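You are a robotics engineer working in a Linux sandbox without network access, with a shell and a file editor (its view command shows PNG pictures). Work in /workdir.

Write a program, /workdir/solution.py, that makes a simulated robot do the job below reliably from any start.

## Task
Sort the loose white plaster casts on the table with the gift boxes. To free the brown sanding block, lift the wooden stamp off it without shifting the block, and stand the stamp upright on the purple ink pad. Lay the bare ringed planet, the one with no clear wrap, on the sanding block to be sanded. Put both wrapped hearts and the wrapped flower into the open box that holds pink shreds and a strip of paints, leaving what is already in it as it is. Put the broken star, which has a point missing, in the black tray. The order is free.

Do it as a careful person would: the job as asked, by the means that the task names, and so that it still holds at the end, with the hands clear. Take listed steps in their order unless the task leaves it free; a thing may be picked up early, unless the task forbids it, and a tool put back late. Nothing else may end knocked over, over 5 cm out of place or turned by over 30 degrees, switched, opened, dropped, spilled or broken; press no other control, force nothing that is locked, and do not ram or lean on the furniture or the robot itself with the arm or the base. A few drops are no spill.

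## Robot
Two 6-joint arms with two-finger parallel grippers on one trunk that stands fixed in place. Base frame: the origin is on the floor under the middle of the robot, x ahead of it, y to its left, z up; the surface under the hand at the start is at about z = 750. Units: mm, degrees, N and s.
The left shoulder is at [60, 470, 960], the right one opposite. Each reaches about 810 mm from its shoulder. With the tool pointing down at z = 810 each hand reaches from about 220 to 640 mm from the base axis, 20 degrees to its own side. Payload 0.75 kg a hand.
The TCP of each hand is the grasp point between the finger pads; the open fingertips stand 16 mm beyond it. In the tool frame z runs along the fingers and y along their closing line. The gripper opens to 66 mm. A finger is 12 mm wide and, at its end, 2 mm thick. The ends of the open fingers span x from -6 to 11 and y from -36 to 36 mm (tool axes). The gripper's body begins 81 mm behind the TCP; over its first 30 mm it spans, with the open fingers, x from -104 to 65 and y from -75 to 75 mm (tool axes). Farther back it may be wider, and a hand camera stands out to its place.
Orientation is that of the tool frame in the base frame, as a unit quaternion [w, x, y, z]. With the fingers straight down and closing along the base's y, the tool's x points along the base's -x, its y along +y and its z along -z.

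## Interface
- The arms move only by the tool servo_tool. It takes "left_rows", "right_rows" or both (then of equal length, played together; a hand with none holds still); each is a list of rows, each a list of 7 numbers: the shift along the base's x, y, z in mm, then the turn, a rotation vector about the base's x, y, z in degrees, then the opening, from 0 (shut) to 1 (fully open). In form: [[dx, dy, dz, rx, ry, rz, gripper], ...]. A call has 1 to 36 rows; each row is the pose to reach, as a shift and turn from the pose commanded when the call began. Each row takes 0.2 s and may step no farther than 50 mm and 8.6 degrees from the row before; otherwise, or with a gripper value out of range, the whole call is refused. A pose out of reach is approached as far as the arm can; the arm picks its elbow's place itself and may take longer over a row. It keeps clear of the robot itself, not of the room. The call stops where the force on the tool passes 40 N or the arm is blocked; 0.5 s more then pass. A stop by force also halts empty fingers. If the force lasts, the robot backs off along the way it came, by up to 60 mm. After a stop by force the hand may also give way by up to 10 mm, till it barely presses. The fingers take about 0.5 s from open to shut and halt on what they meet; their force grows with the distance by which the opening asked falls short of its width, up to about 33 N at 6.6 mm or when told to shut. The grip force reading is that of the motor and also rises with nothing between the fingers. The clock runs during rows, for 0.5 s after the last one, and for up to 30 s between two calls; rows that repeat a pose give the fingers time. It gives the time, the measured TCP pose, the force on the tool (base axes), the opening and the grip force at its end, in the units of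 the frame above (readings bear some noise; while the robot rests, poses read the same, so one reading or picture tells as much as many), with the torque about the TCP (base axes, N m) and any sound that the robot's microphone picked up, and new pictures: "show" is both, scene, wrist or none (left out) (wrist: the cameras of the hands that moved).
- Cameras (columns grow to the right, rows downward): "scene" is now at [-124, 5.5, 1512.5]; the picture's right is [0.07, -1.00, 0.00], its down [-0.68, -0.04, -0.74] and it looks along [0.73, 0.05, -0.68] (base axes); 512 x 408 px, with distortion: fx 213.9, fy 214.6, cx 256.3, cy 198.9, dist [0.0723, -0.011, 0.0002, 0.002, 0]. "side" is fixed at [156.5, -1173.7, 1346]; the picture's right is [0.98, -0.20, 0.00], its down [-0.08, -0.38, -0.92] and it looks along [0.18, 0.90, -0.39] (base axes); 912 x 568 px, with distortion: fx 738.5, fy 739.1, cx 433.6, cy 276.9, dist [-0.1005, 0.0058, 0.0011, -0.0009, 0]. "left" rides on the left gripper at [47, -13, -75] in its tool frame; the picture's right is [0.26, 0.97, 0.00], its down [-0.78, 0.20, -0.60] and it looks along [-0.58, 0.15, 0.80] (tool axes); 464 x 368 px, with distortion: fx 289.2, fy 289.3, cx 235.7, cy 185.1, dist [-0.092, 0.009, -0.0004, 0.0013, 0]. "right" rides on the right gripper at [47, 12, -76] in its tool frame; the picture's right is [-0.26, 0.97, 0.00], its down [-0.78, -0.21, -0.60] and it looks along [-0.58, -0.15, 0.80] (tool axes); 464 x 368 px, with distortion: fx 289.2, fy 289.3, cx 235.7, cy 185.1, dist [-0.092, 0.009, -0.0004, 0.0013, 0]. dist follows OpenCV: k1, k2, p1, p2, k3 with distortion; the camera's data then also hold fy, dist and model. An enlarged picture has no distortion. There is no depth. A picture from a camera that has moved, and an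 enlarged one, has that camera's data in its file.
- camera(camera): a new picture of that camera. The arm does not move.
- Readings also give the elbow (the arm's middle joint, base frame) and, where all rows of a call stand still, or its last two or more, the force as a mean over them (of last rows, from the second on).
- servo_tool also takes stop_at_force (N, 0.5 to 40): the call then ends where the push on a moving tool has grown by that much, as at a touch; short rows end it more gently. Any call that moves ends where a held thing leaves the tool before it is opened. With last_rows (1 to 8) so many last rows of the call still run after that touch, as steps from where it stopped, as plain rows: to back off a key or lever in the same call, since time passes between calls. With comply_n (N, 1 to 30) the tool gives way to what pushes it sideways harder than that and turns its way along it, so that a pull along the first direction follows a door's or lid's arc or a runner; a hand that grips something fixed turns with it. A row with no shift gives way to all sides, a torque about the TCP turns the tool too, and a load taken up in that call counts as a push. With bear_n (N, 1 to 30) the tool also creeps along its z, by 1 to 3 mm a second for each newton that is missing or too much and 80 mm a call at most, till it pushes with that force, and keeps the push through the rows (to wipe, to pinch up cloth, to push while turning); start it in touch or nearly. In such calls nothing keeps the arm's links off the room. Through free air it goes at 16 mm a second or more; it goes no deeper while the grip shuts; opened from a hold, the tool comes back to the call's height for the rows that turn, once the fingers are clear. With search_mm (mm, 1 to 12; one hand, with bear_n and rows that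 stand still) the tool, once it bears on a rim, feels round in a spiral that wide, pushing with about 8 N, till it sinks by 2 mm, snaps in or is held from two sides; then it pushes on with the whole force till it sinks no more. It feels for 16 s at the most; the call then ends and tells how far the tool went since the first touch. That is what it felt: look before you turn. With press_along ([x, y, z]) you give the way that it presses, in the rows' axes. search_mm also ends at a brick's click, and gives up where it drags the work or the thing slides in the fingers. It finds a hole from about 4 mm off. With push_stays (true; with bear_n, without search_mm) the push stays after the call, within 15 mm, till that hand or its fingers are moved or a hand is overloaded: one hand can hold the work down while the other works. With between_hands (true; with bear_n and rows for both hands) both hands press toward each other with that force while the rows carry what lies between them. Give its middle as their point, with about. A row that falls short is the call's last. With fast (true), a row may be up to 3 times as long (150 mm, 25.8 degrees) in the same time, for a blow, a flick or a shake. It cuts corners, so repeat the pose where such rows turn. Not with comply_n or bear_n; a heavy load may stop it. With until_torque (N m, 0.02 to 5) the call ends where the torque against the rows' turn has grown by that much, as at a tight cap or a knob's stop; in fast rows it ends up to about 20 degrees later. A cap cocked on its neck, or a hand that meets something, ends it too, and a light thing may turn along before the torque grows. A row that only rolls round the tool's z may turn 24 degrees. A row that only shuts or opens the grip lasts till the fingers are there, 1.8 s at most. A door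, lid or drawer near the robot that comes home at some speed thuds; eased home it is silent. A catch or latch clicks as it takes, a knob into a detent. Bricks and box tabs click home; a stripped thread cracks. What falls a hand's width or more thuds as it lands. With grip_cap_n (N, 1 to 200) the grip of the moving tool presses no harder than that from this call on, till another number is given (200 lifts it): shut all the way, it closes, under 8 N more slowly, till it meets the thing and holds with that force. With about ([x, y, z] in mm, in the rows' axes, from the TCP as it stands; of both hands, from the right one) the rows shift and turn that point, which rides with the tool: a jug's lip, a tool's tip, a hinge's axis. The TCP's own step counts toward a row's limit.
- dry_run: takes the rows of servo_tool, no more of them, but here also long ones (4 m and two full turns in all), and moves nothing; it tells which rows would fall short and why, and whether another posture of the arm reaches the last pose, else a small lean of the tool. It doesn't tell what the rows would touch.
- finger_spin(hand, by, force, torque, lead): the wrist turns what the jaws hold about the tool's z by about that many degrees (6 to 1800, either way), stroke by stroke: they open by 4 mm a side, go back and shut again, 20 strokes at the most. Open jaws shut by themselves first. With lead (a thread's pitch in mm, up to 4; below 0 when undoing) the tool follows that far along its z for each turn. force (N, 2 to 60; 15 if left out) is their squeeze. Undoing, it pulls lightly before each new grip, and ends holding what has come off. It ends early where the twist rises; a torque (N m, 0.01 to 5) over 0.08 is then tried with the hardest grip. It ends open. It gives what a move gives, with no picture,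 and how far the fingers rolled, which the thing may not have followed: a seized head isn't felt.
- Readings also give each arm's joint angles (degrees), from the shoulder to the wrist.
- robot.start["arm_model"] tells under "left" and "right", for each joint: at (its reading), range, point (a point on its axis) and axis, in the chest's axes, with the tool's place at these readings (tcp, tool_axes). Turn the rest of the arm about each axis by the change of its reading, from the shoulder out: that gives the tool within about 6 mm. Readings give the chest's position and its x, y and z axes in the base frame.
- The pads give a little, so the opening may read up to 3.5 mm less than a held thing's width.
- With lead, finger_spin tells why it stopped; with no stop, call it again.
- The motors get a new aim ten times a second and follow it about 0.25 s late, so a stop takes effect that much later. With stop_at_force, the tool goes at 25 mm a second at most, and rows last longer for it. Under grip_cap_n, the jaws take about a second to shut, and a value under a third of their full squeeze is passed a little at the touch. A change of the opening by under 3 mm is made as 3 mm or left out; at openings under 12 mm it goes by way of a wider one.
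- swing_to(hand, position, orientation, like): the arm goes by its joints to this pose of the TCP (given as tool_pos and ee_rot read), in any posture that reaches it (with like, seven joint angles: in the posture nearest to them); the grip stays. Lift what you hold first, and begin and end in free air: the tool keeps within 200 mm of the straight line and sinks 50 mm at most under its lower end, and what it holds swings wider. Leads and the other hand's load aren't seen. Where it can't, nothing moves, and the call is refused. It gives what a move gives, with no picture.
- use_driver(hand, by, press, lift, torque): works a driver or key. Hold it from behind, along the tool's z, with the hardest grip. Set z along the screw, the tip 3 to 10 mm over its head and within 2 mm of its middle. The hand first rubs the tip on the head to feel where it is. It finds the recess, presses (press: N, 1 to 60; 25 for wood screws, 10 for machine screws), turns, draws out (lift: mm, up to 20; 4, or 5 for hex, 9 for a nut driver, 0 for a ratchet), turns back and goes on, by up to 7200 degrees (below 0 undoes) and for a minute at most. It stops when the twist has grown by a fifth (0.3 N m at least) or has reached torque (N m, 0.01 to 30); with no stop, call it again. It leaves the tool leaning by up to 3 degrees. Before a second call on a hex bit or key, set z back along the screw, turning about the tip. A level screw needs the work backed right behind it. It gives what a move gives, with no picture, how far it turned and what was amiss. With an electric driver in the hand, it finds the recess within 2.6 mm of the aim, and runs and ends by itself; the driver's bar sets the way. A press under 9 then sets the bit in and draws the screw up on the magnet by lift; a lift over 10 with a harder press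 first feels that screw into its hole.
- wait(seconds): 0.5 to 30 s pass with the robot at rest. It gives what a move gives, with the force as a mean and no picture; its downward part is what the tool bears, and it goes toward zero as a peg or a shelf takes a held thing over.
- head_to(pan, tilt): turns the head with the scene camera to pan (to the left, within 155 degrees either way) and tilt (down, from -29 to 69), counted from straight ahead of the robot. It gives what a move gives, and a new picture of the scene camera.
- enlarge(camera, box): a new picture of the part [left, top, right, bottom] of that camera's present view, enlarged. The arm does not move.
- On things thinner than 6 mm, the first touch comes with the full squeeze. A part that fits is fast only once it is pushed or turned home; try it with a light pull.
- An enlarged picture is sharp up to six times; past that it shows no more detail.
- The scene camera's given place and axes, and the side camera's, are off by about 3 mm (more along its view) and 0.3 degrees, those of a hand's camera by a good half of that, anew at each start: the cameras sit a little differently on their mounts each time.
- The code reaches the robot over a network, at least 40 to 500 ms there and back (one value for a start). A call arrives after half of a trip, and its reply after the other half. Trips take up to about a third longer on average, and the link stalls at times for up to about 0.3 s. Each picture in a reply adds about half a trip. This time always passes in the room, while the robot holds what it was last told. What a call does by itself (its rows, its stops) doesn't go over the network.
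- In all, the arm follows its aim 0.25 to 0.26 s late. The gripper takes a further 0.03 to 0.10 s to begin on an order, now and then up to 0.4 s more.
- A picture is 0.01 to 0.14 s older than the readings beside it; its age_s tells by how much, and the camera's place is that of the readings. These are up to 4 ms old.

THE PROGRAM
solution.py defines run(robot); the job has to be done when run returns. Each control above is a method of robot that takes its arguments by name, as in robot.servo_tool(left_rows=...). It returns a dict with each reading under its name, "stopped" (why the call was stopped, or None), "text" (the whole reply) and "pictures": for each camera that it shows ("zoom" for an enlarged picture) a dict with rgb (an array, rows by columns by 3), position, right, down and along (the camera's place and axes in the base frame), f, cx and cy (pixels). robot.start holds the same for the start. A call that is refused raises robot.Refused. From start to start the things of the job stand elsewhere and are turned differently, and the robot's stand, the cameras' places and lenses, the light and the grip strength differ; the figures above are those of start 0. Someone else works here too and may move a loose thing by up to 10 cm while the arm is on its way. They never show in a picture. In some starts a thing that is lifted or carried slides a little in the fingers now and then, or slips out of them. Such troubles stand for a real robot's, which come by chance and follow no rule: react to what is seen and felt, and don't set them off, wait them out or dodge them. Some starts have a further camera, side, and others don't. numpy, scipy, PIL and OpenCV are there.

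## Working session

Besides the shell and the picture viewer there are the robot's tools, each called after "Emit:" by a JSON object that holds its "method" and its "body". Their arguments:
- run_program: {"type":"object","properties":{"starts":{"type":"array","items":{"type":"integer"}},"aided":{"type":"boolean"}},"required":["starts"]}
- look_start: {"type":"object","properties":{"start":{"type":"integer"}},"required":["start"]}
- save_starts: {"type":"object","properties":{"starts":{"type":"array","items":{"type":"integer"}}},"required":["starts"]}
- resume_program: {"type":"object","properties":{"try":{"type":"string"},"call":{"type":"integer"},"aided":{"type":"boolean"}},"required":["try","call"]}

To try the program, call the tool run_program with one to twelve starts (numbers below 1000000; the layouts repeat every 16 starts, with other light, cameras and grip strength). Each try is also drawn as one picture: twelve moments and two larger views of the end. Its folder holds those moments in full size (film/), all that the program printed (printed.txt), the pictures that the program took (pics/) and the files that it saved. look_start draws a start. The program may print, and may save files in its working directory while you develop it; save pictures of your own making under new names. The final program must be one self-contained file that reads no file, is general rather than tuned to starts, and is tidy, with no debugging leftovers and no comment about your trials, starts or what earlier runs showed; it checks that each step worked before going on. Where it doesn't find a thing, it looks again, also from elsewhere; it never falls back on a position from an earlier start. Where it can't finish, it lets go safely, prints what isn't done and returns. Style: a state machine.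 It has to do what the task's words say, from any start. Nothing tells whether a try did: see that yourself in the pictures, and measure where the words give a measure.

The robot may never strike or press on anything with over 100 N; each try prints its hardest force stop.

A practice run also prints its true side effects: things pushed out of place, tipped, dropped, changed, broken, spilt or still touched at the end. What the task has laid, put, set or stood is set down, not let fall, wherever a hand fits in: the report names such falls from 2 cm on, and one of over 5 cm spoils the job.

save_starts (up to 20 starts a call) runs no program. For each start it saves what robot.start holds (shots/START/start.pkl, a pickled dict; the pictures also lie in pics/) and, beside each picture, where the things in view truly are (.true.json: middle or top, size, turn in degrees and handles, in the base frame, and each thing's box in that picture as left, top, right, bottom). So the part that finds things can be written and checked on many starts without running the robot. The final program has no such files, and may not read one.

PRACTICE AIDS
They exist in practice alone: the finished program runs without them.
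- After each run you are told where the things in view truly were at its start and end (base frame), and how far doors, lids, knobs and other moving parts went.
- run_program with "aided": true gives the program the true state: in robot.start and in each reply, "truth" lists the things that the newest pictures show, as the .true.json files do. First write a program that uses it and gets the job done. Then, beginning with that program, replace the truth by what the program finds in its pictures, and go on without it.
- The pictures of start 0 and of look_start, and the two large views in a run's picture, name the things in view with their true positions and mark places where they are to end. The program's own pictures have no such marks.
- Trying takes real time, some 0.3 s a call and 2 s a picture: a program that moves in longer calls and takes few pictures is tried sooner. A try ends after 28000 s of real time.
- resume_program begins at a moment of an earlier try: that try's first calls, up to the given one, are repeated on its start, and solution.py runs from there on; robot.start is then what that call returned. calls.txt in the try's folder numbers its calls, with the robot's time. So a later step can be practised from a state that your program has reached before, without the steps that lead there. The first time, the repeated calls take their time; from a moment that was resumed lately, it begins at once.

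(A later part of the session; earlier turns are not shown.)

```bash
cd /workdir; cat src/c_survey.py src/d_things.py
```

```text
# --------------------------------------------------------------------------
# The head camera's survey of the table
# --------------------------------------------------------------------------

HEAD_TILT = 55.0
SURVEY_FOCAL = 1100.0
WORK_AREA = (np.array([200.0, -700.0]), np.array([700.0, 700.0]))


def stitch(tiles, low, high):
    """One picture, without distortion, of a part of the table, from enlarged tiles."""
    frame = View(None, tiles[0].pose, np.full(2, SURVEY_FOCAL), np.zeros(2), np.zeros(5))
    corners = frame.project(list(itertools.product(*zip([*low, TABLE_Z], [*high, TABLE_Z + 120]))))
    centre = -np.floor(corners.min(axis=0))
    width, height = (corners.max(axis=0) + centre).astype(int)
    total, weight = np.zeros((height, width, 3), np.float32), np.zeros((height, width, 1), np.float32)
    for tile in tiles:
        scale = SURVEY_FOCAL / tile.focal
        matrix = np.c_[np.diag(scale), centre - scale * tile.centre]
        inner = np.pad(np.ones(np.subtract(tile.rgb.shape[:2], 4), np.uint8), 2)
        share = cv2.warpAffine(cv2.distanceTransform(inner, cv2.DIST_L1, 3), matrix, (width, height))[..., None] ** 2
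        total += share * cv2.warpAffine(tile.rgb, matrix, (width, height), flags=cv2.INTER_CUBIC)
        weight += share
    picture = np.where(weight > 0, total / np.maximum(weight, 1e-9), np.nan)
    return replace(frame, rgb=picture, centre=centre)


def survey(robot, low, high):
    """A sharp view of the table between two corners; what it doesn't cover is NaN."""
    head = View.of(robot.camera(camera="scene")["pictures"]["scene"])
    size = np.array(head.rgb.shape[1::-1])
    half = size / 2 * head.focal / SURVEY_FOCAL
    xs, ys = np.meshgrid(np.linspace(low[0], high[0], 5), np.linspace(low[1], high[1], 9))
    pixels = np.clip(head.project(np.stack([xs, ys, np.full(xs.shape, TABLE_Z)], axis=-1)), 0, size).reshape(-1, 2)
    first, last = pixels.min(axis=0), pixels.max(axis=0)
    counts = np.ceil((last - first) / (1.9 * half)).astype(int)
    tiles = []
    for index in itertools.product(*map(range, counts)):
        middle = np.clip((first + last) / 2 + (index - (counts - 1) / 2) * 1.9 * half, half, size - half)
        box = np.round(np.r_[middle - half, middle + half]).astype(int).tolist()
        tiles.append(View.of(robot.enlarge(camera="scene", box=box)["pictures"]["zoom"]))
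    return stitch(tiles, low, high)


@dataclass(frozen=True)
class Chart:
    """A view redrawn on a level plane, one pixel a millimetre; rows run along x."""
    rgb: np.ndarray
    seen: np.ndarray
    corner: np.ndarray
    eye: np.ndarray

    @staticmethod
    def of(view, low, high, z):
        corner = np.array([*np.floor(low), z], float)
        rows, columns = np.mgrid[:int(high[0] - low[0]), :int(high[1] - low[1])]
        pixels = view.project(corner + np.stack([rows, columns, 0 * rows], axis=-1))
        rgb = sample(view.rgb.astype(np.float32), pixels)
        seen = view.shows(pixels) & np.isfinite(rgb).all(axis=-1)
        return Chart(np.where(seen[..., None], rgb, np.float32(0)), seen, corner, view.pose.at)

    def pixels(self, points):
        """Column and row at which points of any height appear."""
        rays = np.asarray(points, float) - self.eye
        flat = self.eye + rays * ((self.corner[2] - self.eye[2]) / rays[..., 2:])
        return (flat - self.corner)[..., 1::-1]

    def points(self, pixels, z):
        """The points at height z that appear at these columns and rows."""
        pixels = np.asarray(pixels, float)
        rays = self.corner + np.stack([pixels[..., 1], pixels[..., 0], 0 * pixels[..., 0]], axis=-1) - self.eye
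        return self.eye + rays * ((z - self.eye[2]) / rays[..., 2:])
# --------------------------------------------------------------------------
# What the things look like and how they can be held
# --------------------------------------------------------------------------

def ring(radius, count=36):
    """A closed outline; the radius is a number or a function of the angle in radians."""
    angles = np.linspace(0, 2 * np.pi, count, endpoint=False)
    return np.stack([np.cos(angles), np.sin(angles)], axis=1) * np.c_[radius(angles) if callable(radius) else radius]


def oblong(length, width, corner=2.0):
    arc = ring(corner, 16) @ turn_about(2, 11.25)[:2, :2].T
    return arc + np.sign(arc) * [length / 2 - corner, width / 2 - corner]


def mirrored(half):
    return np.array(half + [(-x, y) for x, y in reversed(half) if x], float)


def layers(outline, profile):
    """Level slices through a body, from an outline and its (height, scale) profile."""
    heights, scales = np.transpose(profile)
    levels = np.linspace(heights[0], heights[-1], int(np.ceil((heights[-1] - heights[0]) / 2)) + 1)
    return [np.c_[outline * np.interp(z, heights, scales), np.full(len(outline), z)] for z in levels]


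@dataclass(frozen=True)
class Solid:
    """A box whose upright edges are rounded."""
    pose: Pose
    half: np.ndarray
    rounding: float = 0.0

    @staticmethod
    def upright(frame, x, y, half_x, half_y, rounding, bottom, top):
        return Solid(frame @ Pose.level(x, y, (bottom + top) / 2, 0), np.array([half_x, half_y, (top - bottom) / 2]), rounding)

    def distance(self, points):
        """From the points to the surface; below zero inside."""
        beyond = np.abs(self.pose.to_local(points)) - self.half + [self.rounding, self.rounding, 0]
        x, y, z = np.moveaxis(beyond, -1, 0)
        flat = np.hypot(np.maximum(x, 0), np.maximum(y, 0)) + np.minimum(np.maximum(x, y), 0) - self.rounding
        return np.hypot(np.maximum(flat, 0), np.maximum(z, 0)) + np.minimum(np.maximum(flat, z), 0)

    def outlines(self):
        outline = oblong(*2 * self.half[:2], max(self.rounding, 0.1))
        return [self.pose.to_base(points) for points in layers(outline, [(-self.half[2], 1.0), (self.half[2], 1.0)])]


@dataclass(frozen=True)
class Grip:
    """A way to hold a thing, in its own frame."""
    at: tuple           # the point midway between the two contacts
    across: float       # direction of the closing line
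    width: float
    opening: float
    depth: float = 12.0  # where along the tool's z the pads touch
    cost: float = 0.0

    def hand(self, flip, lean):
        axes = hand_axes(self.across - 90 + flip, lean)
        return Pose(self.at - axes @ [2.5, 0, self.depth], axes)


@dataclass(frozen=True, eq=False)
class Kind:
    name: str
    colour: str         # the key of its picture in Colours
    slices: list        # the part of it that shows in that colour
    period: float       # the turn after which it looks the same
    core: float         # radius of a disc that its colour about fills
    solids: list        # x, y, half length, half width, rounding, bottom, top
    grips: list = field(default_factory=list)
    forks: list = field(default_factory=list)   # places of the parted fingers from which they can push it along

    @property
    def height(self):
        return max(solid[-1] for solid in self.solids)


WRAPPED = [(1, 1.0), (12, 1.0), (16, 0.86), (19, 0.6)]
HEART = Kind("heart", "plaster",
             layers(mirrored([(0, -28.5), (6, -23), (19, -10), (27, -1), (30.5, 6), (31, 12), (29, 19), (24, 24.5),
                              (17, 27), (9, 26), (0, 22.5)]), WRAPPED), 360, 20,
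             [(15, 11, 17, 17, 17, 0, 20), (-15, 11, 17, 17, 17, 0, 20), (0, -1, 20, 20, 20, 0, 20),
              (0, -20, 8, 8, 8, 0, 18)],
             [Grip((7, 3, 7.5), 44, 55, 66), Grip((-7, 3, 7.5), 136, 55, 66)])
FLOWER = Kind("flower", "plaster", layers(ring(lambda a: 27.4 + 1.7 * np.cos(6 * a), 72), WRAPPED), 60, 20,
              [(0, 0, 29, 29, 29, 0, 20)], [Grip((0, 0, 7.5), across, 53, 66) for across in (30, 90, 150)])
STAR = Kind("broken star", "plaster",
            layers(np.array([(0, -15.7), (22.3, -26.5), (19.3, -2), (36.5, 15), (28, 17.5), (16.7, 13.5), (6.3, 19),
                             (-3.7, 15), (-14.2, 18.7), (-25.7, 15.5), (-37, 16), (-19.7, -2), (-22.7, -26.5)]),
                   [(2, 1.0), (10, 1.0), (15, 0.84), (18, 0.6)]), 360, 20,
            [(0, -3, 21, 22, 3, 0, 18), (0, 12, 36, 7, 5, 0, 16)],
            [Grip((0, -4, 7.5), 90, 43, 62)])
PLANET = Kind("planet", "plaster",
              layers(ring(22.7), [(7, 1.0), (13, 1.0), (17, 0.85), (20, 0.6)])
              + layers(ring(1.0) * [38, 11.5], [(7, 1.0), (11, 1.0), (14, 0.85)]), 180, 20,
              [(0, 0, 23, 23, 23, 0, 20), (0, 0, 38, 8, 8, 0, 14)],
              [Grip((0, 0, 7.5), across, 46, 62) for across in (90, 76, 104)],
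              [Grip((0, y, 9), 0, 54, 66) for y in (-16.5, 16.5)])
STAMP = Kind("stamp", "smooth tan",
             layers(oblong(59, 29), [(25, 1.0)])
             + layers(ring(1.0), [(26, 7), (42, 5.5), (52, 10.5), (62, 13.5), (70, 12.5), (78, 9.3)]), 180, 10,
             [(0, 0, 30.5, 15.5, 1, 0, 25), (0, 0, 15, 15, 15, 25, 78)],
             [Grip((0, 0, 65), across, 27, 60, -3) for across in range(0, 180, 15)])
BLOCK = Kind("sanding block", "tan", layers(oblong(109, 62, 3), [(31, 1.0)]), 180, 42, [(0, 0, 55, 31, 3, 0, 31)])
PAD = Kind("ink pad", "purple", layers(oblong(87, 55), [(14, 1.0)]), 180, 34, [(0, 0, 47, 32, 2, 0, 14.5)])
SPONGE = Kind("sponge", "green", layers(oblong(94, 66, 6), [(32, 1.0)]), 180, 44, [(0, 0, 47, 33, 5, 0, 32)])
TRAY = Kind("black tray", "black", layers(oblong(148, 104, 11), [(0, 0.9), (23, 1.0)]), 180, 55,
            [(0, side * 48, 74, 4, 0, 0, 24) for side in (-1, 1)] + [(side * 70, 0, 4, 52, 0, 0, 24) for side in (-1, 1)])
BOX = Kind("open box", "paints", layers(oblong(108, 222), [(0, 1.0), (55, 1.0)]), 360, 0,
           [(side * 52, 0, 2, 111, 0, 0, 56) for side in (-1, 1)] + [(0, side * 107, 54, 4, 0, 0, 56) for side in (-1, 1)]
           + [(0, 0, 52, 105, 0, 0, 38), (27, 0, 14, 86, 10, 0, 50)])
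CASTS = (HEART, FLOWER, STAR, PLANET)
TRAY_FLOOR = 4.0
PAINT_POTS = {"pink": -71.0, "orange": -42.5, "grass": -14.0, "yellow": 14.5, "blue": 72.0}
PAINT_ROW, PAINT_TOP = 26.5, 50.0


def lid_of(box):
    """The open lid with its side flaps and tuck flap, from the pose of the box."""
    lid = box @ Pose(np.array([54.0, 0.0, 55.0]), turn_about(1, 25.0))
    return ([Solid.upright(lid, 0, 0, 2, 108, 0, 0, 108), Solid.upright(box, 97, 0, 4, 108, 0, 150, 203)]
            + [Solid.upright(lid, -18, side * 112, 18, 5, 0, 12, 100) for side in (-1, 1)]
            + [Solid.upright(box, 76, side * 111, 22, 4, 0, 150, 198) for side in (-1, 1)])


def stacks_behind(box):
    """The stacked gift boxes against which the open box stands."""
    frame = Pose.level(*box.at, 0.0)
    return [Solid.upright(frame, 330, 190, 228, 300, 0, 0, 228), Solid.upright(frame, 330, -230, 225, 125, 0, 0, 172),
            Solid.upright(frame, 200, 422, 122, 58, 0, 168, 228), Solid.upright(frame, 200, 307, 104, 58, 0, 168, 228)]


def before_table(box):
    """The gap between the robot and the table, at whose edge the open box stands."""
    return Solid.upright(Pose.level(*box.at, 0.0), -170, 0, 100, 1000, 0, 0, 2)


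@dataclass(frozen=True, eq=False)
class Thing:
    """A thing where it was seen; its frame lies under its middle."""
    kind: Kind
    pose: Pose
    score: float = 1.0

    def outlines(self):
        return [self.pose.to_base(points) for points in self.kind.slices]

    def solids(self):
        return [Solid.upright(self.pose, *solid) for solid in self.kind.solids]

    def covers(self, point, margin=0.0):
        """Whether the point lies over the thing, that far inside its edge."""
        half = np.abs(np.concatenate(self.kind.slices)[:, :2]).max(axis=0)
        return bool((np.abs(self.pose.to_local(point)[:2]) < half - margin).all())
```

```bash
cd /workdir; cat src/e_find.py
```

```text
# --------------------------------------------------------------------------
# Finding things by colour and outline
# --------------------------------------------------------------------------

WOOD = np.log([78.0, 55.0, 42.0])


def ramp(values, zero, one):
    return np.clip((values - zero) / (one - zero), 0, 1)


def colour_shares(chart):
    """How far each pixel has each colour (0 to 1), with the table's wood as the reference."""
    logs = np.log(blur(chart.rgb, 0.6) + 2)
    warm, yellow = logs[..., 0] - logs[..., 1], logs[..., 1] - logs[..., 2]
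    wood = chart.seen & (np.abs(warm - 0.38) < 0.14) & (np.abs(yellow - 0.25) < 0.25) & (logs[..., 0] > 3.6)
    if wood.sum() > 500:
        logs += (WOOD - np.median(logs[wood], axis=0)).astype(np.float32)
    red, green, blue = np.moveaxis(logs, -1, 0)
    warm, yellow = red - green, green - blue
    smooth = ramp(blur(np.minimum(np.abs(green - cv2.medianBlur(green, 5)), 0.05), 1.6), 0.025, 0.015)
    shares = {
        "plaster": ramp(blue, 3.85, 4.95) * ramp(red - blue, 0.55, 0.3),
        "tan": ramp(warm, 0.06, 0.13) * ramp(yellow, 0.17, 0.27) * ramp(blur(green, 1.2), 4.2, 4.55),
        "smooth tan": ramp(warm, 0.06, 0.15) * ramp(yellow - warm, -0.04, 0.04) * ramp(green, 3.5, 3.9) * smooth,
        "bright tan": ramp(warm, 0.06, 0.15) * ramp(yellow, 0.17, 0.27) * ramp(green, 4.2, 4.5) * smooth,
        "purple": ramp(-yellow, 0.15, 0.33) * ramp(warm, 0.03, 0.14) * ramp(green, 4.7, 4.4),
        "green": ramp(-warm, 0.15, 0.35) * ramp(yellow, 0.05, 0.2),
        "black": ramp(red, 4.1, 3.65) * ramp(blue, 4.2, 3.85),
        "pink": ramp(warm, 0.55, 0.7) * ramp(-yellow, 0.4, 0.55),
        "orange": ramp(warm, 0.45, 0.6) * ramp(yellow, 0.7, 0.9) * ramp(red, 4.6, 4.9),
        "grass": ramp(-warm, 0.8, 1.0) * ramp(yellow, 0.2, 0.35),
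        "yellow": ramp(warm, 0.3, 0.2) * ramp(yellow, 0.8, 1.1) * ramp(green, 4.6, 4.9),
        "blue": ramp(-yellow, 0.45, 0.6) * ramp(-warm, 0.6, 0.9),
    }
    return {name: (share * chart.seen).astype(np.float32) for name, share in shares.items()}


def silhouette(chart, outlines, shape, offset=0.0, scale=1):
    mask = np.zeros(shape, np.uint8)
    for points in outlines:
        pixels = np.clip((chart.pixels(points) - offset) * scale, -3e4, 3e4)
        cv2.fillPoly(mask, [np.round(pixels * 16).astype(np.int32)], 1, shift=4)
    return mask


class Finder:
    """Looks for things in one chart."""

    def __init__(self, chart):
        self.chart = chart
        self.shares = colour_shares(chart)
        self.clear = chart.seen.astype(np.float32)
        self.free = self.clear.copy()

    def mask(self, solids):
        outlines = [outline for solid in solids for outline in solid.outlines()]
        return cv2.dilate(silhouette(self.chart, outlines, self.clear.shape), disc(1)) > 0

    def skip(self, solids):
        """From now on, looks for nothing on these bodies."""
        self.free[self.mask(solids)] = 0

    def hide(self, things):
        """Takes these things, and no others, to hide the edges of what is looked for."""
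        self.clear = np.float32(self.chart.seen & ~self.mask(solid for thing in things for solid in thing.solids()))

    def spots(self, colour, radius, least, count):
        """The pixels round which a disc is filled best by the colour."""
        kernel = disc(int(radius)).astype(np.float32)
        share = self.shares[colour] * self.free
        if colour == "plaster":
            share = cv2.morphologyEx(share, cv2.MORPH_OPEN, disc(4))
        fill = cv2.filter2D(share, -1, kernel / kernel.sum())
        fill += 0.2 * blur(fill, radius / 2)
        found = []
        while len(found) < count and fill.max() > least:
            found.append(cv2.minMaxLoc(fill)[3])
            cv2.circle(fill, found[-1], int(2.2 * radius), 0, -1)
        return np.array(found, float).reshape(-1, 2)

    def edge(self, thing):
        """Pixels along the thing's silhouette and the outward directions there."""
        outlines = thing.outlines()
        pixels = self.chart.pixels(np.concatenate(outlines))
        corner = pixels.min(axis=0) - 3
        mask = silhouette(self.chart, outlines, (np.ptp(pixels, axis=0)[::-1] * 2 + 14).astype(int), corner, 2)
        loops = [loop[:, 0] / 2 + corner for loop in cv2.findContours(mask, cv2.RETR_EXTERNAL, cv2.CHAIN_APPROX_NONE)[0]]
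        line = np.concatenate(loops)
        along = unit(np.concatenate([np.roll(loop, -4, axis=0) - np.roll(loop, 4, axis=0) for loop in loops]))
        keep = np.linspace(0, len(line), 90, endpoint=False).astype(int)
        return line[keep], along[keep, ::-1] * [-1, 1]

    def match(self, thing, reach, step):
        """The thing shifted to where its silhouette meets the most contrast."""
        line, outward = self.edge(thing)
        steps = np.arange(-reach, reach + 1e-6, step)
        shifts = np.stack(np.meshgrid(steps, steps), axis=-1).reshape(-1, 1, 2)
        share, depth = self.shares[thing.kind.colour], 1.0 + step / 2
        inside, outside = line - depth * outward + shifts, line + depth * outward + shifts
        known = sample(self.clear, outside)
        contrast = np.tanh(2.5 * (sample(share, inside) - sample(share, outside)))
        scores = (contrast * known).sum(axis=1) / np.maximum(known.sum(axis=1), 0.7 * len(line))
        best = scores.argmax()
        middle = thing.pose.at + UP * thing.kind.slices[len(thing.kind.slices) // 2][0, 2]
        moved = self.chart.points(self.chart.pixels(middle) + shifts[best, 0], middle[2]) - middle
        return Thing(thing.kind, thing.pose.shifted(moved), float(scores[best]))

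    def fit(self, thing, reach, swing):
        """The best match within a reach (mm) and a swing (degrees) of the thing."""
        for step, turn in ((2.0, 8.0), (1.0, 3.0), (0.5, 1.0)):
            turns = np.arange(-np.floor(swing / turn), np.floor(swing / turn) + 1) * turn
            thing = max((self.match(replace(thing, pose=thing.pose.nudged([0, 0, 0, 0, 0, by])), reach, step)
                         for by in turns), key=lambda found: found.score)
            reach, swing = 1.5 * step, 0.75 * turn
        return thing

    def fit_at(self, kind, pixel, z, rise, reach):
        """The best match of a kind standing at height z, of which a spot that much higher was seen."""
        x, y, _ = self.chart.points(pixel, z + rise)
        return self.fit(Thing(kind, Pose.level(x, y, z, 0.0)), reach, kind.period / 2)

    def box(self):
        """The open box, told by the row of paint pots in it."""
        seen = [(along, self.chart.points(pixel, TABLE_Z + PAINT_TOP)[:2])
                for colour, along in PAINT_POTS.items() for pixel in self.spots(colour, 11, 0.55, 3)]
        best = []
        for (first, start), (second, end) in itertools.combinations(seen, 2):
            if first != second:
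                way = unit((end - start) * np.sign(second - first))
                row = [(along, at) for along, at in seen if np.linalg.norm(start + way * (along - first) - at) < 5]
                best = max(best, row, key=len)
        if len(best) < 3:
            return None
        way, middle = np.polyfit([along for along, _ in best], np.array([at for _, at in best]), 1)
        pose = Pose.level(*middle, TABLE_Z, np.degrees(np.arctan2(-way[0], way[1])))
        return Thing(BOX, pose.shifted(-PAINT_ROW * pose.axes[:, 0]), len(best) / len(PAINT_POTS))


SURE = 0.55


@dataclass
class Scene:
    """What one survey showed."""
    stacks: list
    things: list

    def all(self, kind):
        return [thing for thing in self.things if thing.kind is kind]

    def one(self, kind):
        return next(iter(self.all(kind)), None)

    def replaced(self, thing, new):
        return Scene(self.stacks, [new if other is thing else other for other in self.things])

    def support(self, point):
        """The thing that a cast or the stamp at this point stands on; None for the table."""
        return next((thing for thing in self.things
                     if thing.kind in (BLOCK, PAD, SPONGE, TRAY) and thing.covers(point)), None)

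    def floor(self, point):
        support = self.support(point)
        return TABLE_Z + (0.0 if support is None else TRAY_FLOOR if support.kind is TRAY else support.kind.height)

    def solids(self, without=None):
        solids = self.stacks + [solid for thing in self.things if thing is not without for solid in thing.solids()]
        return solids + [solid for box in self.all(BOX) for solid in lid_of(box.pose)]


def best_of(things, least=SURE):
    return max((thing for thing in things if thing.score >= least), key=lambda thing: thing.score, default=None)


def standing_at(finder, scene, kinds, pixel, rise, reach):
    """Matches of the kinds on each support on which they could show at that pixel."""
    for z in {scene.floor(finder.chart.points(pixel, TABLE_Z + height + rise)) for height in (0, 15, 31)}:
        finder.hide([thing for thing in scene.things if thing.kind is BOX or thing.kind in (BLOCK, SPONGE) and z == TABLE_Z])
        matches = (finder.fit_at(kind, pixel, z, rise, reach) for kind in kinds)
        yield from (thing for thing in matches if scene.floor(thing.pose.at) == z)


def read_scene(chart, earlier=None):
    """The things in a chart, or None without the box. A box that hasn't moved keeps its earlier pose."""
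    finder = Finder(chart)
    box, known = finder.box(), earlier and earlier.one(BOX)
    if known and (box is None or np.linalg.norm(box.pose.at - known.pose.at) < 6):
        box = known
    if box is None:
        return None
    scene = Scene(earlier.stacks if earlier else stacks_behind(box.pose), [box])
    finder.skip(box.solids() + [before_table(box.pose)])
    knobs = finder.spots("bright tan", STAMP.core, 0.5, 8)
    finder.skip(scene.stacks + lid_of(box.pose)[:1])
    for kind in (BLOCK, PAD, SPONGE, TRAY):
        scene.things += filter(None, [best_of((finder.fit_at(kind, pixel, TABLE_Z, kind.height, 20)
                                               for pixel in finder.spots(kind.colour, kind.core, 0.3, 4)), 0.4)])
    scene.things += filter(None, [best_of((stamp for pixel in knobs
                                           for stamp in standing_at(finder, scene, [STAMP], pixel, 68, 12)), 0.4)])
    casts = [best_of(standing_at(finder, scene, CASTS, pixel, 10, 12))
             for pixel in finder.spots("plaster", 20, 0.65, 22)]
    for cast in sorted(filter(None, casts), key=lambda cast: -cast.score):
        apart = all(np.linalg.norm(cast.pose.at - other.pose.at) > 35 for other in scene.things if other.kind in CASTS)
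        if apart and len(scene.all(cast.kind)) < (2 if cast.kind is HEART else 1):
            scene.things.append(cast)
    return scene
```

```bash
cd /workdir; cat src/f_arm.py src/g_plan.py
```

```text
# --------------------------------------------------------------------------
# Learning where a hand truly is, from the table's pattern in its pictures
# --------------------------------------------------------------------------

PATCH = 11


def texture(chart):
    """The chart's fine pattern, freed of brightness and contrast."""
    seen = chart.seen.astype(np.float32)
    grey = np.log(chart.rgb.mean(axis=-1).clip(0) + 12)

    def mean(image, sigma):
        return blur(image * seen, sigma) / (blur(seen, sigma) + 1e-6)

    fine = mean(grey, 0.9) - mean(grey, 5)
    return np.float32(fine / np.sqrt(mean(fine * fine, 6) + 0.015 ** 2) * seen)


class TableMap:
    """The bare table top as the head camera saw it."""

    def __init__(self, view, scene):
        self.chart = Chart.of(view, *WORK_AREA, TABLE_Z + 0.5)
        self.texture = texture(self.chart)
        outlines = [outline for solid in scene.solids() for outline in solid.outlines()]
        self.bare = self.chart.seen & (silhouette(self.chart, outlines, self.chart.seen.shape) == 0)

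    def matches(self, view, reach):
        """Points of the table and the pixels at which the view shows them, sought within a reach."""
        corner, size = self.chart.corner, np.array(self.bare.shape)
        first = np.clip(view.pose.at[:2] - 260 - corner[:2], 0, size - 100).astype(int)
        last = np.minimum(first + 520, size)
        chart = Chart.of(view, corner[:2] + first, corner[:2] + last, corner[2])
        window = np.s_[first[0]:last[0], first[1]:last[1]]
        mine, known, wide = texture(chart), self.texture[window], PATCH + reach
        usable = cv2.erode(np.uint8(chart.seen), disc(PATCH + 3)) & cv2.erode(np.uint8(self.bare[window]), disc(6))
        points, guesses = [], []
        for i, j in np.argwhere(usable[wide:-wide:7, wide:-wide:7]) * 7 + wide:
            scores = cv2.matchTemplate(known[i - wide:i + wide + 1, j - wide:j + wide + 1],
                                       mine[i - PATCH:i + PATCH + 1, j - PATCH:j + PATCH + 1], cv2.TM_CCOEFF_NORMED)
            a, b = np.unravel_index(scores.argmax(), scores.shape)
            if scores[a, b] > 0.6 and 0 < min(a, b) and max(a, b) < 2 * reach:
                before, after = scores[[a - 1, a], [b, b - 1]], scores[[a + 1, a], [b, b + 1]]
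                peak = np.array([a, b]) - reach + 0.5 * (before - after) / (before + after - 2 * scores[a, b] - 1e-6)
                guesses.append(chart.corner + [i, j, 0])
                points.append(guesses[-1] + [*peak, 0])
        return np.reshape(points, (-1, 3)), view.project(np.reshape(guesses, (-1, 3)))


class Calibration:
    """A Kalman filter over an arm's joint offsets, the shift of its base and the seat of its camera."""
    START = np.array([1.2, 1.5, 2, 3, 3.5, 3.5, 10, 10, 10, 1.5, 1.5, 1.5, 0.2, 0.2, 0.2])
    DRIFT = np.array([0.1, 0.1, 0.1, 0.3, 0.3, 0.3, 0.6, 0.6, 0.6, 0, 0, 0, 0, 0, 0])

    def __init__(self, side):
        self.side = side
        self.state = np.zeros(15)
        self.spread = np.diag(self.START ** 2)
        self.pictures = 0
        self.random = np.random.default_rng(0)

    def hand(self, joints, state=None):
        state = self.state if state is None else state
        return forward(self.side, joints + state[:6]).shifted(state[6:9])

    def joints(self, poses):
        """The joint readings at which the hand truly has these poses."""
        at, axes = np.array([pose.at for pose in poses]), np.array([pose.axes for pose in poses])
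        return inverse(self.side, at - self.state[6:9], axes) - self.state[:6]

    def corrected(self, view, joints, state=None):
        state = self.state if state is None else state
        seat = forward(self.side, joints).inverse() @ view.pose
        return replace(view, pose=self.hand(joints, state) @ seat.nudged(state[9:]))

    def learn(self, view, joints, table):
        """Updates the filter from a picture; nothing changes unless enough of the table agrees."""
        spread, state = self.spread + np.diag(self.DRIFT ** 2), self.state

        def change(slopes, misses, noise):
            slopes = slopes.reshape(-1, 15)
            posterior = np.linalg.inv(np.linalg.inv(spread) + slopes.T @ slopes / noise ** 2)
            return posterior @ slopes.T @ misses.ravel() / noise ** 2, posterior

        for reach in ((42, 10, 3), (12, 3))[self.pictures > 0]:
            guess = self.corrected(view, joints, state)
            points, pixels = table.matches(guess, reach)
            if len(points) < 15:
                return False
            slopes = np.stack([(self.corrected(view, joints, state + step).project(points) - guess.project(points)) / 0.01
                               for step in np.eye(15) * 0.01], axis=-1)
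            misses = pixels - guess.project(points) + slopes @ (state - self.state)
            agree, tolerance = np.zeros(len(points), bool), 1.6 + reach / 14
            for _ in range(400 if reach > 8 else 60):
                few = self.random.choice(len(points), 3, replace=False)
                step, _ = change(slopes[few], misses[few], 0.7)
                if step @ np.linalg.solve(spread, step) < 30:
                    agree = max(agree, np.linalg.norm(misses - slopes @ step, axis=1) < tolerance, key=np.sum)
            if agree.sum() < 15:
                return False
            step, posterior = change(slopes[agree], misses[agree], np.sqrt(agree.sum() / 15))
            state = self.state + step
        if agree.sum() < 25 or agree.mean() < 0.5:
            return False
        self.state, self.spread, self.pictures = state, posterior, self.pictures + 1
        return True


# --------------------------------------------------------------------------
# Driving an arm
# --------------------------------------------------------------------------

FULL_OPENING = 66.0
LEAST_WRIST_BEND = 9.0
JOINT_STEP = 7.0


def sag_and_play(side, joints):
    """How far gravity turns each joint from its command, and how far friction lets it trail."""
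    elbow, wrist, tcp, _ = chain(side, np.asarray(joints)[..., None, :] + np.r_[np.eye(6), np.zeros((1, 6))])
    heights = (0.92 * elbow + 0.84 * wrist + tcp)[..., 2] / 1000
    sag = np.degrees(heights[..., :6] - heights[..., 6:]) * [0, 1.32, 0.86, 2.58, 0.36, 0]
    return sag, [0.15, 0.4, 0.25, 0.19, 0.26, 0.21] + np.abs(sag) * [0, 0.51, 0.3, 0, 0, 0]


class Arm:
    """Moves one arm along joint paths, leading each joint by what friction and gravity hold it back."""

    def __init__(self, robot, side):
        self.robot, self.side = robot, side
        self.calibration = Calibration(side)
        self.opening = FULL_OPENING
        self.read(robot.start)
        self.command = forward(side, self.joints + sag_and_play(side, self.joints)[0])
        self.free_moves = 0

    def read(self, reply):
        w, x, y, z = reply[self.side + "_ee_rot"]
        at = np.array(reply[self.side + "_tool_pos"], float)
        self.joints = inverse(self.side, at, Rotation.from_quat([x, y, z, w]).as_matrix())
        self.gap = reply[self.side + "_finger_gap"]

    @property
    def pose(self):
        return self.calibration.hand(self.joints)

    def joints_for(self, poses):
        """Joint readings for the poses; NaN where one is beyond reach or the wrist is too straight."""
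        joints = self.calibration.joints(poses)
        good = ((joints > JOINT_LOW + 3) & (joints < JOINT_HIGH - 3)).all(axis=1)
        good &= (joints[:, 4] > LEAST_WRIST_BEND) & (joints[:, 2] > 12)
        return np.where(good[:, None], joints, np.nan)

    def servo(self, steps, **options):
        rows = [[*map(float, step), self.opening / FULL_OPENING] for step in steps]
        reply = self.robot.servo_tool(**{self.side + "_rows": rows}, **options)
        self.read(reply)
        return reply

    def run(self, path, free=True):
        """Goes through the joint readings. A miss in free air corrects the idea of the commanded pose."""
        for part in np.array_split(path, int(np.ceil(len(path) / 34))):
            sags, plays = sag_and_play(self.side, [self.joints, *part])
            trail = np.clip((inverse(self.side, self.command.at, self.command.axes) - self.joints - sags[0]) / plays[0], -1, 1)
            before, aims = self.joints, []
            for joints, sag, play in zip(part, sags[1:], plays[1:]):
                moves = np.abs(joints - before) > 0.04
                trail, before = np.where(moves, np.sign(joints - before), trail), np.where(moves, joints, before)
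                aims.append(joints + sag + trail * play)
            reply = self.servo([self.command.step_to(forward(self.side, aim)) for aim in aims + aims[-1:]])
            if reply["stopped"] or "short" in reply["text"]:
                self.command, self.free_moves = forward(self.side, self.joints), 0
                raise Trouble(f"the {self.side} arm was stopped: {reply['stopped'] or 'it fell short'}")
            gain = free * max(1 / (1 + self.free_moves), 0.3)
            self.command = forward(self.side, aims[-1] + gain * np.clip(self.joints - part[-1], -1.5, 1.5))
            self.free_moves += free

    def line(self, *poses, mm=8.0):
        """The joint path along straight lines through the poses, with a pause at each corner."""
        corners = [self.pose, *poses]
        stops = [pose for a, b in zip(corners, corners[1:]) for pose in [a, *a.line_to(b, mm)]]
        path = [self.joints]
        for joints in self.calibration.joints(stops[1:]):
            step = np.abs(joints - path[-1]).max()
            if not step < 60:
                raise Trouble(f"the {self.side} arm can't follow a straight line there")
            path += list(np.linspace(path[-1], joints, int(step / JOINT_STEP) + 2)[1:])
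        return np.array(path[1:])

    def set_fingers(self, opening):
        self.opening = float(np.clip(opening, 0, FULL_OPENING))
        self.servo([np.zeros(6)] * 2)

    def look(self, table):
        """The hand camera's view, after learning from it where the hand is."""
        view = View.of(self.robot.camera(camera=self.side)["pictures"][self.side])
        self.calibration.learn(view, self.joints, table)
        return self.calibration.corrected(view, self.joints)
# --------------------------------------------------------------------------
# Planning grasps and ways that keep the hand clear
# --------------------------------------------------------------------------

BASE = Pose.level(0, 0, 0, 0)
TABLE = Solid.upright(BASE, 700, 0, 520, 900, 0, 0, TABLE_Z)
ROBOT = [Solid.upright(BASE, 0, 0, 180, 700, 0, 0, 835)] + [
    Solid.upright(BASE, *shoulder[:2], 70, 70, 70, 0, 1020) for shoulder in SHOULDERS.values()]
HAND_BLOCKS = [((-17, -77, -98), (32, 77, -70)), ((45, -25, -88), (68, 25, -62)), ((-105, -23, -143), (-60, 23, -103)),
               ((-60, -25, -140), (25, 25, -120)), ((-30, -25, -215), (30, 25, -140))]
LEANS = range(-40, 41, 8)
BOX_SLOTS = (-63.0, 63.0, 0.0)
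BOX_FILL = 40.0
RELEASE = 6.0
ROOMY = 9.0
AWKWARD = 45.0


def hover(share=1.0):
    """The hand's pose, relative to a grasp, at this share of the way from which its camera sees the thing."""
    return Pose(np.array([8.0, 0.0, -70.0]) * share, np.eye(3))


def hand_points(gap):
    """Points on the fingers and the edges of the hand's parts, in the tool frame, each with a slack."""
    points = []
    for z in (17, 11, 4, -4, -13, -24, -37, -50, -62):
        back, front = (np.interp(z, [-55, -50, 17], ends) for ends in ([-19, -25, -3.5], [19, 29, 8.5]))
        points += itertools.product((back, (back + front) / 2, front),
                                    np.outer([-1, 1], gap / 2 + np.array([0, min(2 + 0.42 * (17 - z), 28)])).ravel(), [z])
    for low, high in HAND_BLOCKS:
        grid = np.array(list(itertools.product(*(np.linspace(a, b, (b - a) // 14 + 2) for a, b in zip(low, high)))))
        points += list(grid[((grid == low) | (grid == high)).sum(axis=1) >= 2])
    return np.c_[points, np.clip(0.04 * (17 - np.array(points)[:, 2]), 0, 4)]


def body_points(kind):
    """Points round a thing, in its own frame."""
    rims = [solid.outlines() for solid in Thing(kind, BASE).solids()]
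    return np.concatenate([outline for rim in rims for outline in (rim[0], rim[len(rim) // 2])])


def clearances(poses, points, solids):
    """For each hand pose, how far the points stay from the solids, less their slack."""
    at, axes = np.array([pose.at for pose in poses]), np.array([pose.axes for pose in poses])
    placed = points[:, :3] @ np.swapaxes(axes, 1, 2) + at[:, None]
    slack, least = points[:, 3], np.full(len(poses), 60.0)
    for solid in solids:
        near = solid.distance(at - 100 * axes[..., 2]) < 190
        if near.any():
            least[near] = np.minimum(least[near], (solid.distance(placed[near]) - slack).min(axis=1))
    return least


def sunk(solids, z):
    """The solids, with those that reach no higher than a floor at z moved out of the fingertips' way."""
    return [replace(solid, pose=solid.pose.shifted(-14 * UP)) if solid.pose.at[2] + solid.half[2] < z + 2 else solid
            for solid in solids]


def joint_path(side, corners, mm):
    """Joint readings along straight lines in joint space, in steps that move the hand little."""
    path = []
    for start, end in zip(corners, corners[1:]):
        _, _, at, axes = chain(side, np.linspace(start, end, 21))
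        length = np.linalg.norm(np.diff(at, axis=0), axis=1).max() * 20
        turn = np.linalg.norm(to_vector(axes[1:] @ np.swapaxes(axes[:-1], 1, 2)), axis=1).max() * 20
        path += list(np.linspace(start, end, int(max(length / mm, turn / 5.5, np.abs(end - start).max() / JOINT_STEP)) + 2)[1:])


def route(arm, goal, scene, margin=18.0):
    """A joint path through free air to a pose: straight, or by ways that rise and draw back at the ends."""
    solids, points = scene.solids() + ROBOT + [TABLE], hand_points(arm.opening)
    end, best = arm.joints_for([goal])[0], (-np.inf, None)
    needed = min(margin, clearances([arm.pose, goal], points, solids).min() - 1.5)
    lifts = [np.array([-back, 0, up]) for up, back in ((0, 0), (50, 0), (50, 40), (110, 0), (110, 45), (180, 20), (180, 70))]
    for first, last in sorted(itertools.product(lifts, lifts), key=lambda pair: np.abs(pair).sum()):
        between = arm.joints_for([arm.pose.shifted(first), goal.shifted(last)])
        corners = [arm.joints, *between[[first.any(), last.any()]], end]
        if np.isfinite(corners).all():
            room = clearances([arm.calibration.hand(q) for q in joint_path(arm.side, corners, 15)], points, solids).min()
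            best = max(best, (room, corners), key=lambda option: option[0])
            if room >= needed:
                break
    if best[0] < min(needed, 4):
        raise Trouble(f"no free way for the {arm.side} arm")
    return joint_path(arm.side, best[1], 34)


@dataclass(frozen=True)
class Goal:
    """A pose in which a thing may be set down, and how much it is disliked."""
    pose: Pose
    cost: float = 0.0
    slot: float = None


@dataclass(frozen=True)
class Move:
    """One arm takes one thing and sets it down elsewhere."""
    arm: Arm
    thing: Thing
    grip: Grip
    hold: Pose          # of the hand, in the thing's frame
    cost: float
    room: float
    goal: Goal = None
    target: Thing = None
    way: list = None    # poses of the thing between lifting and lowering; None for a push

    @property
    def grasp(self):
        return self.thing.pose @ self.hold


def discomfort(joints):
    """A cost for postures near a straight wrist or a stretched elbow; infinite beyond reach."""
    cost = 0.012 * np.maximum(35 - joints[:, 4], 0) ** 2 + 0.15 * np.maximum(40 - joints[:, 2], 0)
    return np.nan_to_num(cost, nan=np.inf)


def tightness(room):
    return np.maximum(ROOMY - room, 0) + np.maximum(4 - room, 0) * 2


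def grasps(arms, thing, grips, scene):
    """The ways to take the thing, best first."""
    solids, moves = sunk(scene.solids(without=thing) + ROBOT, thing.pose.at[2]), []
    options = list(itertools.product((0, 180), LEANS))
    for grip in grips:
        holds = [grip.hand(*option) for option in options]
        stages = [[thing.pose @ hold @ hover(share) for hold in holds] for share in (0, 0.3, 0.6, 1)]
        rooms = np.min([clearances(poses, hand_points(grip.opening), solids) for poses in stages], axis=0)
        for arm in arms:
            start, above = arm.joints_for(stages[0]), arm.joints_for(stages[-1])
            costs = (np.maximum(discomfort(start), discomfort(above)) + tightness(rooms) + grip.cost
                     + [0.004 * lean ** 2 for _, lean in options] + 0.004 * abs(thing.pose.at[1] - SHOULDERS[arm.side][1]))
            smooth = np.abs(start - above).max(axis=1) < 70
            moves += [Move(arm, thing, grip, hold, cost, room)
                      for hold, cost, room, fine in zip(holds, costs, rooms, smooth) if fine and room > -1]
    return sorted(moves, key=lambda move: move.cost)


def loaded_points(move, opening, slack=0.0):
    body = move.hold.to_local(body_points(move.thing.kind))
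    return np.r_[hand_points(opening), np.c_[body, np.full(len(body), slack)]]


def carry_ways(start, goal):
    """Level ways for a thing, lowest and straightest first: (cost, its poses from lifted to above the goal)."""
    ways = []
    for rise, back, turns_first in itertools.product((16, 24, 34, 48, 70, 100), (0, 12, 24, 40), (False, True)):
        level = max(start.at[2], goal.at[2]) + rise
        way = [end.shifted([-x, 0, level - end.at[2]]) for end, x in ((start, 0), (start, back), (goal, back), (goal, 0))]
        if turns_first:
            way[1] = Pose(way[1].at, goal.axes)
        ways.append((0.12 * rise + 0.16 * back + 0.3 * turns_first, way))
    return sorted(ways, key=lambda option: option[0])


def carry_way(move, start, goal, scene):
    """The best way on which the hand and the held thing stay clear: (cost, poses of the thing)."""
    solids, points = scene.solids(without=move.thing) + ROBOT + [TABLE], loaded_points(move, move.grip.width)
    at_ends = clearances([start @ move.hold, goal @ move.hold], points, sunk(solids, max(start.at[2], goal.at[2]))).min()
    best = (np.inf, None)
    for cost, way in carry_ways(start, goal):
        if cost > best[0]:
            break
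        hands = [pose @ move.hold for a, b in zip(way, way[1:]) for pose in [a, *a.line_to(b, 12, 6)]]
        joints = move.arm.joints_for([pose @ move.hold for pose in start.line_to(way[0])] + hands
                                     + [pose @ move.hold for pose in way[-1].line_to(goal)])
        if np.abs(np.diff(joints, axis=0)).max() < 35:
            room = clearances(hands, points, solids).min()
            if room > min(at_ends - 2, 1):
                best = min(best, (cost + tightness(room) + discomfort(joints).max(), way), key=lambda option: option[0])
    return best


def with_goal(move, goals, scene):
    """The move with the best of the goals that it can reach, or None."""
    start = move.thing.pose
    solids = sunk(scene.solids(without=move.thing) + ROBOT, min(goal.pose.at[2] for goal in goals))
    joints = move.arm.joints_for([goal.pose @ move.hold for goal in goals])
    swings = np.abs(joints - move.arm.joints_for([move.grasp])).max(axis=1)
    costs = discomfort(joints) + 0.01 * swings + [goal.cost + 0.015 * abs(wrap(goal.pose.yaw - start.yaw)) for goal in goals]
    goals, costs = [goal for goal, swing in zip(goals, swings) if swing < 170], costs[swings < 170]
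    if not goals:
        return None
    points, hands = loaded_points(move, move.grip.width + RELEASE, slack=-6.0), [goal.pose @ move.hold for goal in goals]
    rooms = np.min([clearances([hand.shifted(UP * rise) for hand in hands], points, solids) for rise in (0, 12)], axis=0)
    costs += tightness(rooms)
    for index in [index for index in np.argsort(costs) if rooms[index] > -2][:3]:
        cost, way = carry_way(move, start, goals[index].pose, scene)
        if way:
            return replace(move, cost=move.cost + costs[index] + cost, goal=goals[index], way=way)
    return None


def goals_at(target, thing, free_slots):
    """Where the thing may be set down on or in its target."""
    yaws = thing.pose.yaw + np.arange(-150, 151, 10)
    if target.kind is BOX:
        slots = [slot for slot in free_slots if slot] or free_slots or BOX_SLOTS
        side = target.pose.to_local(thing.pose.at)[1]
        return [Goal(Pose.level(*target.pose.to_base([x, slot + y, BOX_FILL]), yaw),
                     0.1 * abs(x + 15) + 0.3 * abs(y) + 0.02 * abs(slot - side), slot)
                for slot in slots for x in (-15, -10) for y in (-3, 0, 3) for yaw in yaws]
    z = TABLE_Z + (TRAY_FLOOR if target.kind is TRAY else target.kind.height)
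    half, goals = np.abs(target.kind.slices[0][:, :2]).max(axis=0), []
    for yaw in yaws:
        pose = Pose.level(*target.pose.at[:2], z, yaw)
        reach = np.abs(target.pose.to_local(pose.to_base(body_points(thing.kind)))[:, :2]).max(axis=0)
        goals.append(Goal(pose, (0.2 if thing.kind is PLANET else 0.7) * np.maximum(reach + 8 - half, 0).max()))
    return goals


def plan_move(arms, thing, goals, scene):
    """The best way to bring the thing to one of the goals, or None."""
    moves, best = grasps(arms, thing, thing.kind.grips, scene), None
    for count, move in enumerate(moves[:40]):
        if best and (move.cost > min(moves[0].cost + 10, best.cost) or count > 14):
            break
        whole = with_goal(move, goals, scene)
        if whole and (best is None or whole.cost < best.cost):
            best = whole
    return best


def ease_at(arms, thing, pose, scene):
    """The cost of the best grasp if the thing lay in that pose."""
    moved = replace(thing, pose=pose)
    return min((move.cost for move in grasps(arms, moved, thing.kind.grips, scene.replaced(thing, moved))), default=np.inf)


def plan_push(arms, thing, scene):
    """A short push with the parted fingers that frees a thing from its neighbour, or None."""
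    plans, solids = [], sunk(scene.solids(without=thing) + ROBOT, thing.pose.at[2])
    for fork in thing.kind.forks:
        heading = -unit(thing.pose.axes @ [*fork.at[:2], 0])
        for move, length in itertools.product(grasps(arms, thing, [fork], scene)[:2], (22, 30)):
            end = thing.pose.shifted(heading * length)
            hands = [pose @ move.hold for pose in thing.pose.line_to(end, 6)]
            rooms = clearances(hands, loaded_points(move, fork.width), solids)
            if rooms.min() > -1 and rooms[-1] > 4 and np.isfinite(move.arm.joints_for(hands)).all():
                plans.append(replace(move, cost=move.cost + ease_at(arms, thing, end, scene) + 0.05 * length, goal=Goal(end)))
    return min((move for move in plans if np.isfinite(move.cost)), key=lambda move: move.cost, default=None)


def plan_shift(arms, thing, scene):
    """A short carry to a spot on the table from which the thing is easier to take, or None."""
    x, y, _ = scene.one(BOX).pose.at
    solids, goals = scene.solids(without=thing), []
    for by, turn in itertools.product((-90, -45, 0, 45, 90), (-60, -30, 0, 30, 60)):
        pose = Pose.level(x + 15, np.clip(thing.pose.at[1] + by, y - 680, y + 300), TABLE_Z, thing.pose.yaw + turn)
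        if min(solid.distance(pose.at + 10 * UP) for solid in solids) > 55:
            goals.append(Goal(pose, 2 * ease_at(arms, thing, pose, scene) + 0.02 * abs(by)))
    goals = [goal for goal in goals if goal.cost < 30]
    return plan_move(arms, thing, goals, scene) if goals else None


def plan_errand(arms, thing, target, scene, free_slots):
    """The next move toward the target: the whole way if there is room, else one that makes room."""
    move = plan_move(arms, thing, goals_at(target, thing, free_slots), scene)
    move = move and replace(move, target=target)
    if move and move.room >= 3 and move.cost < AWKWARD:
        return move
    return plan_push(arms, thing, scene) or plan_shift(arms, thing, scene) or move
```

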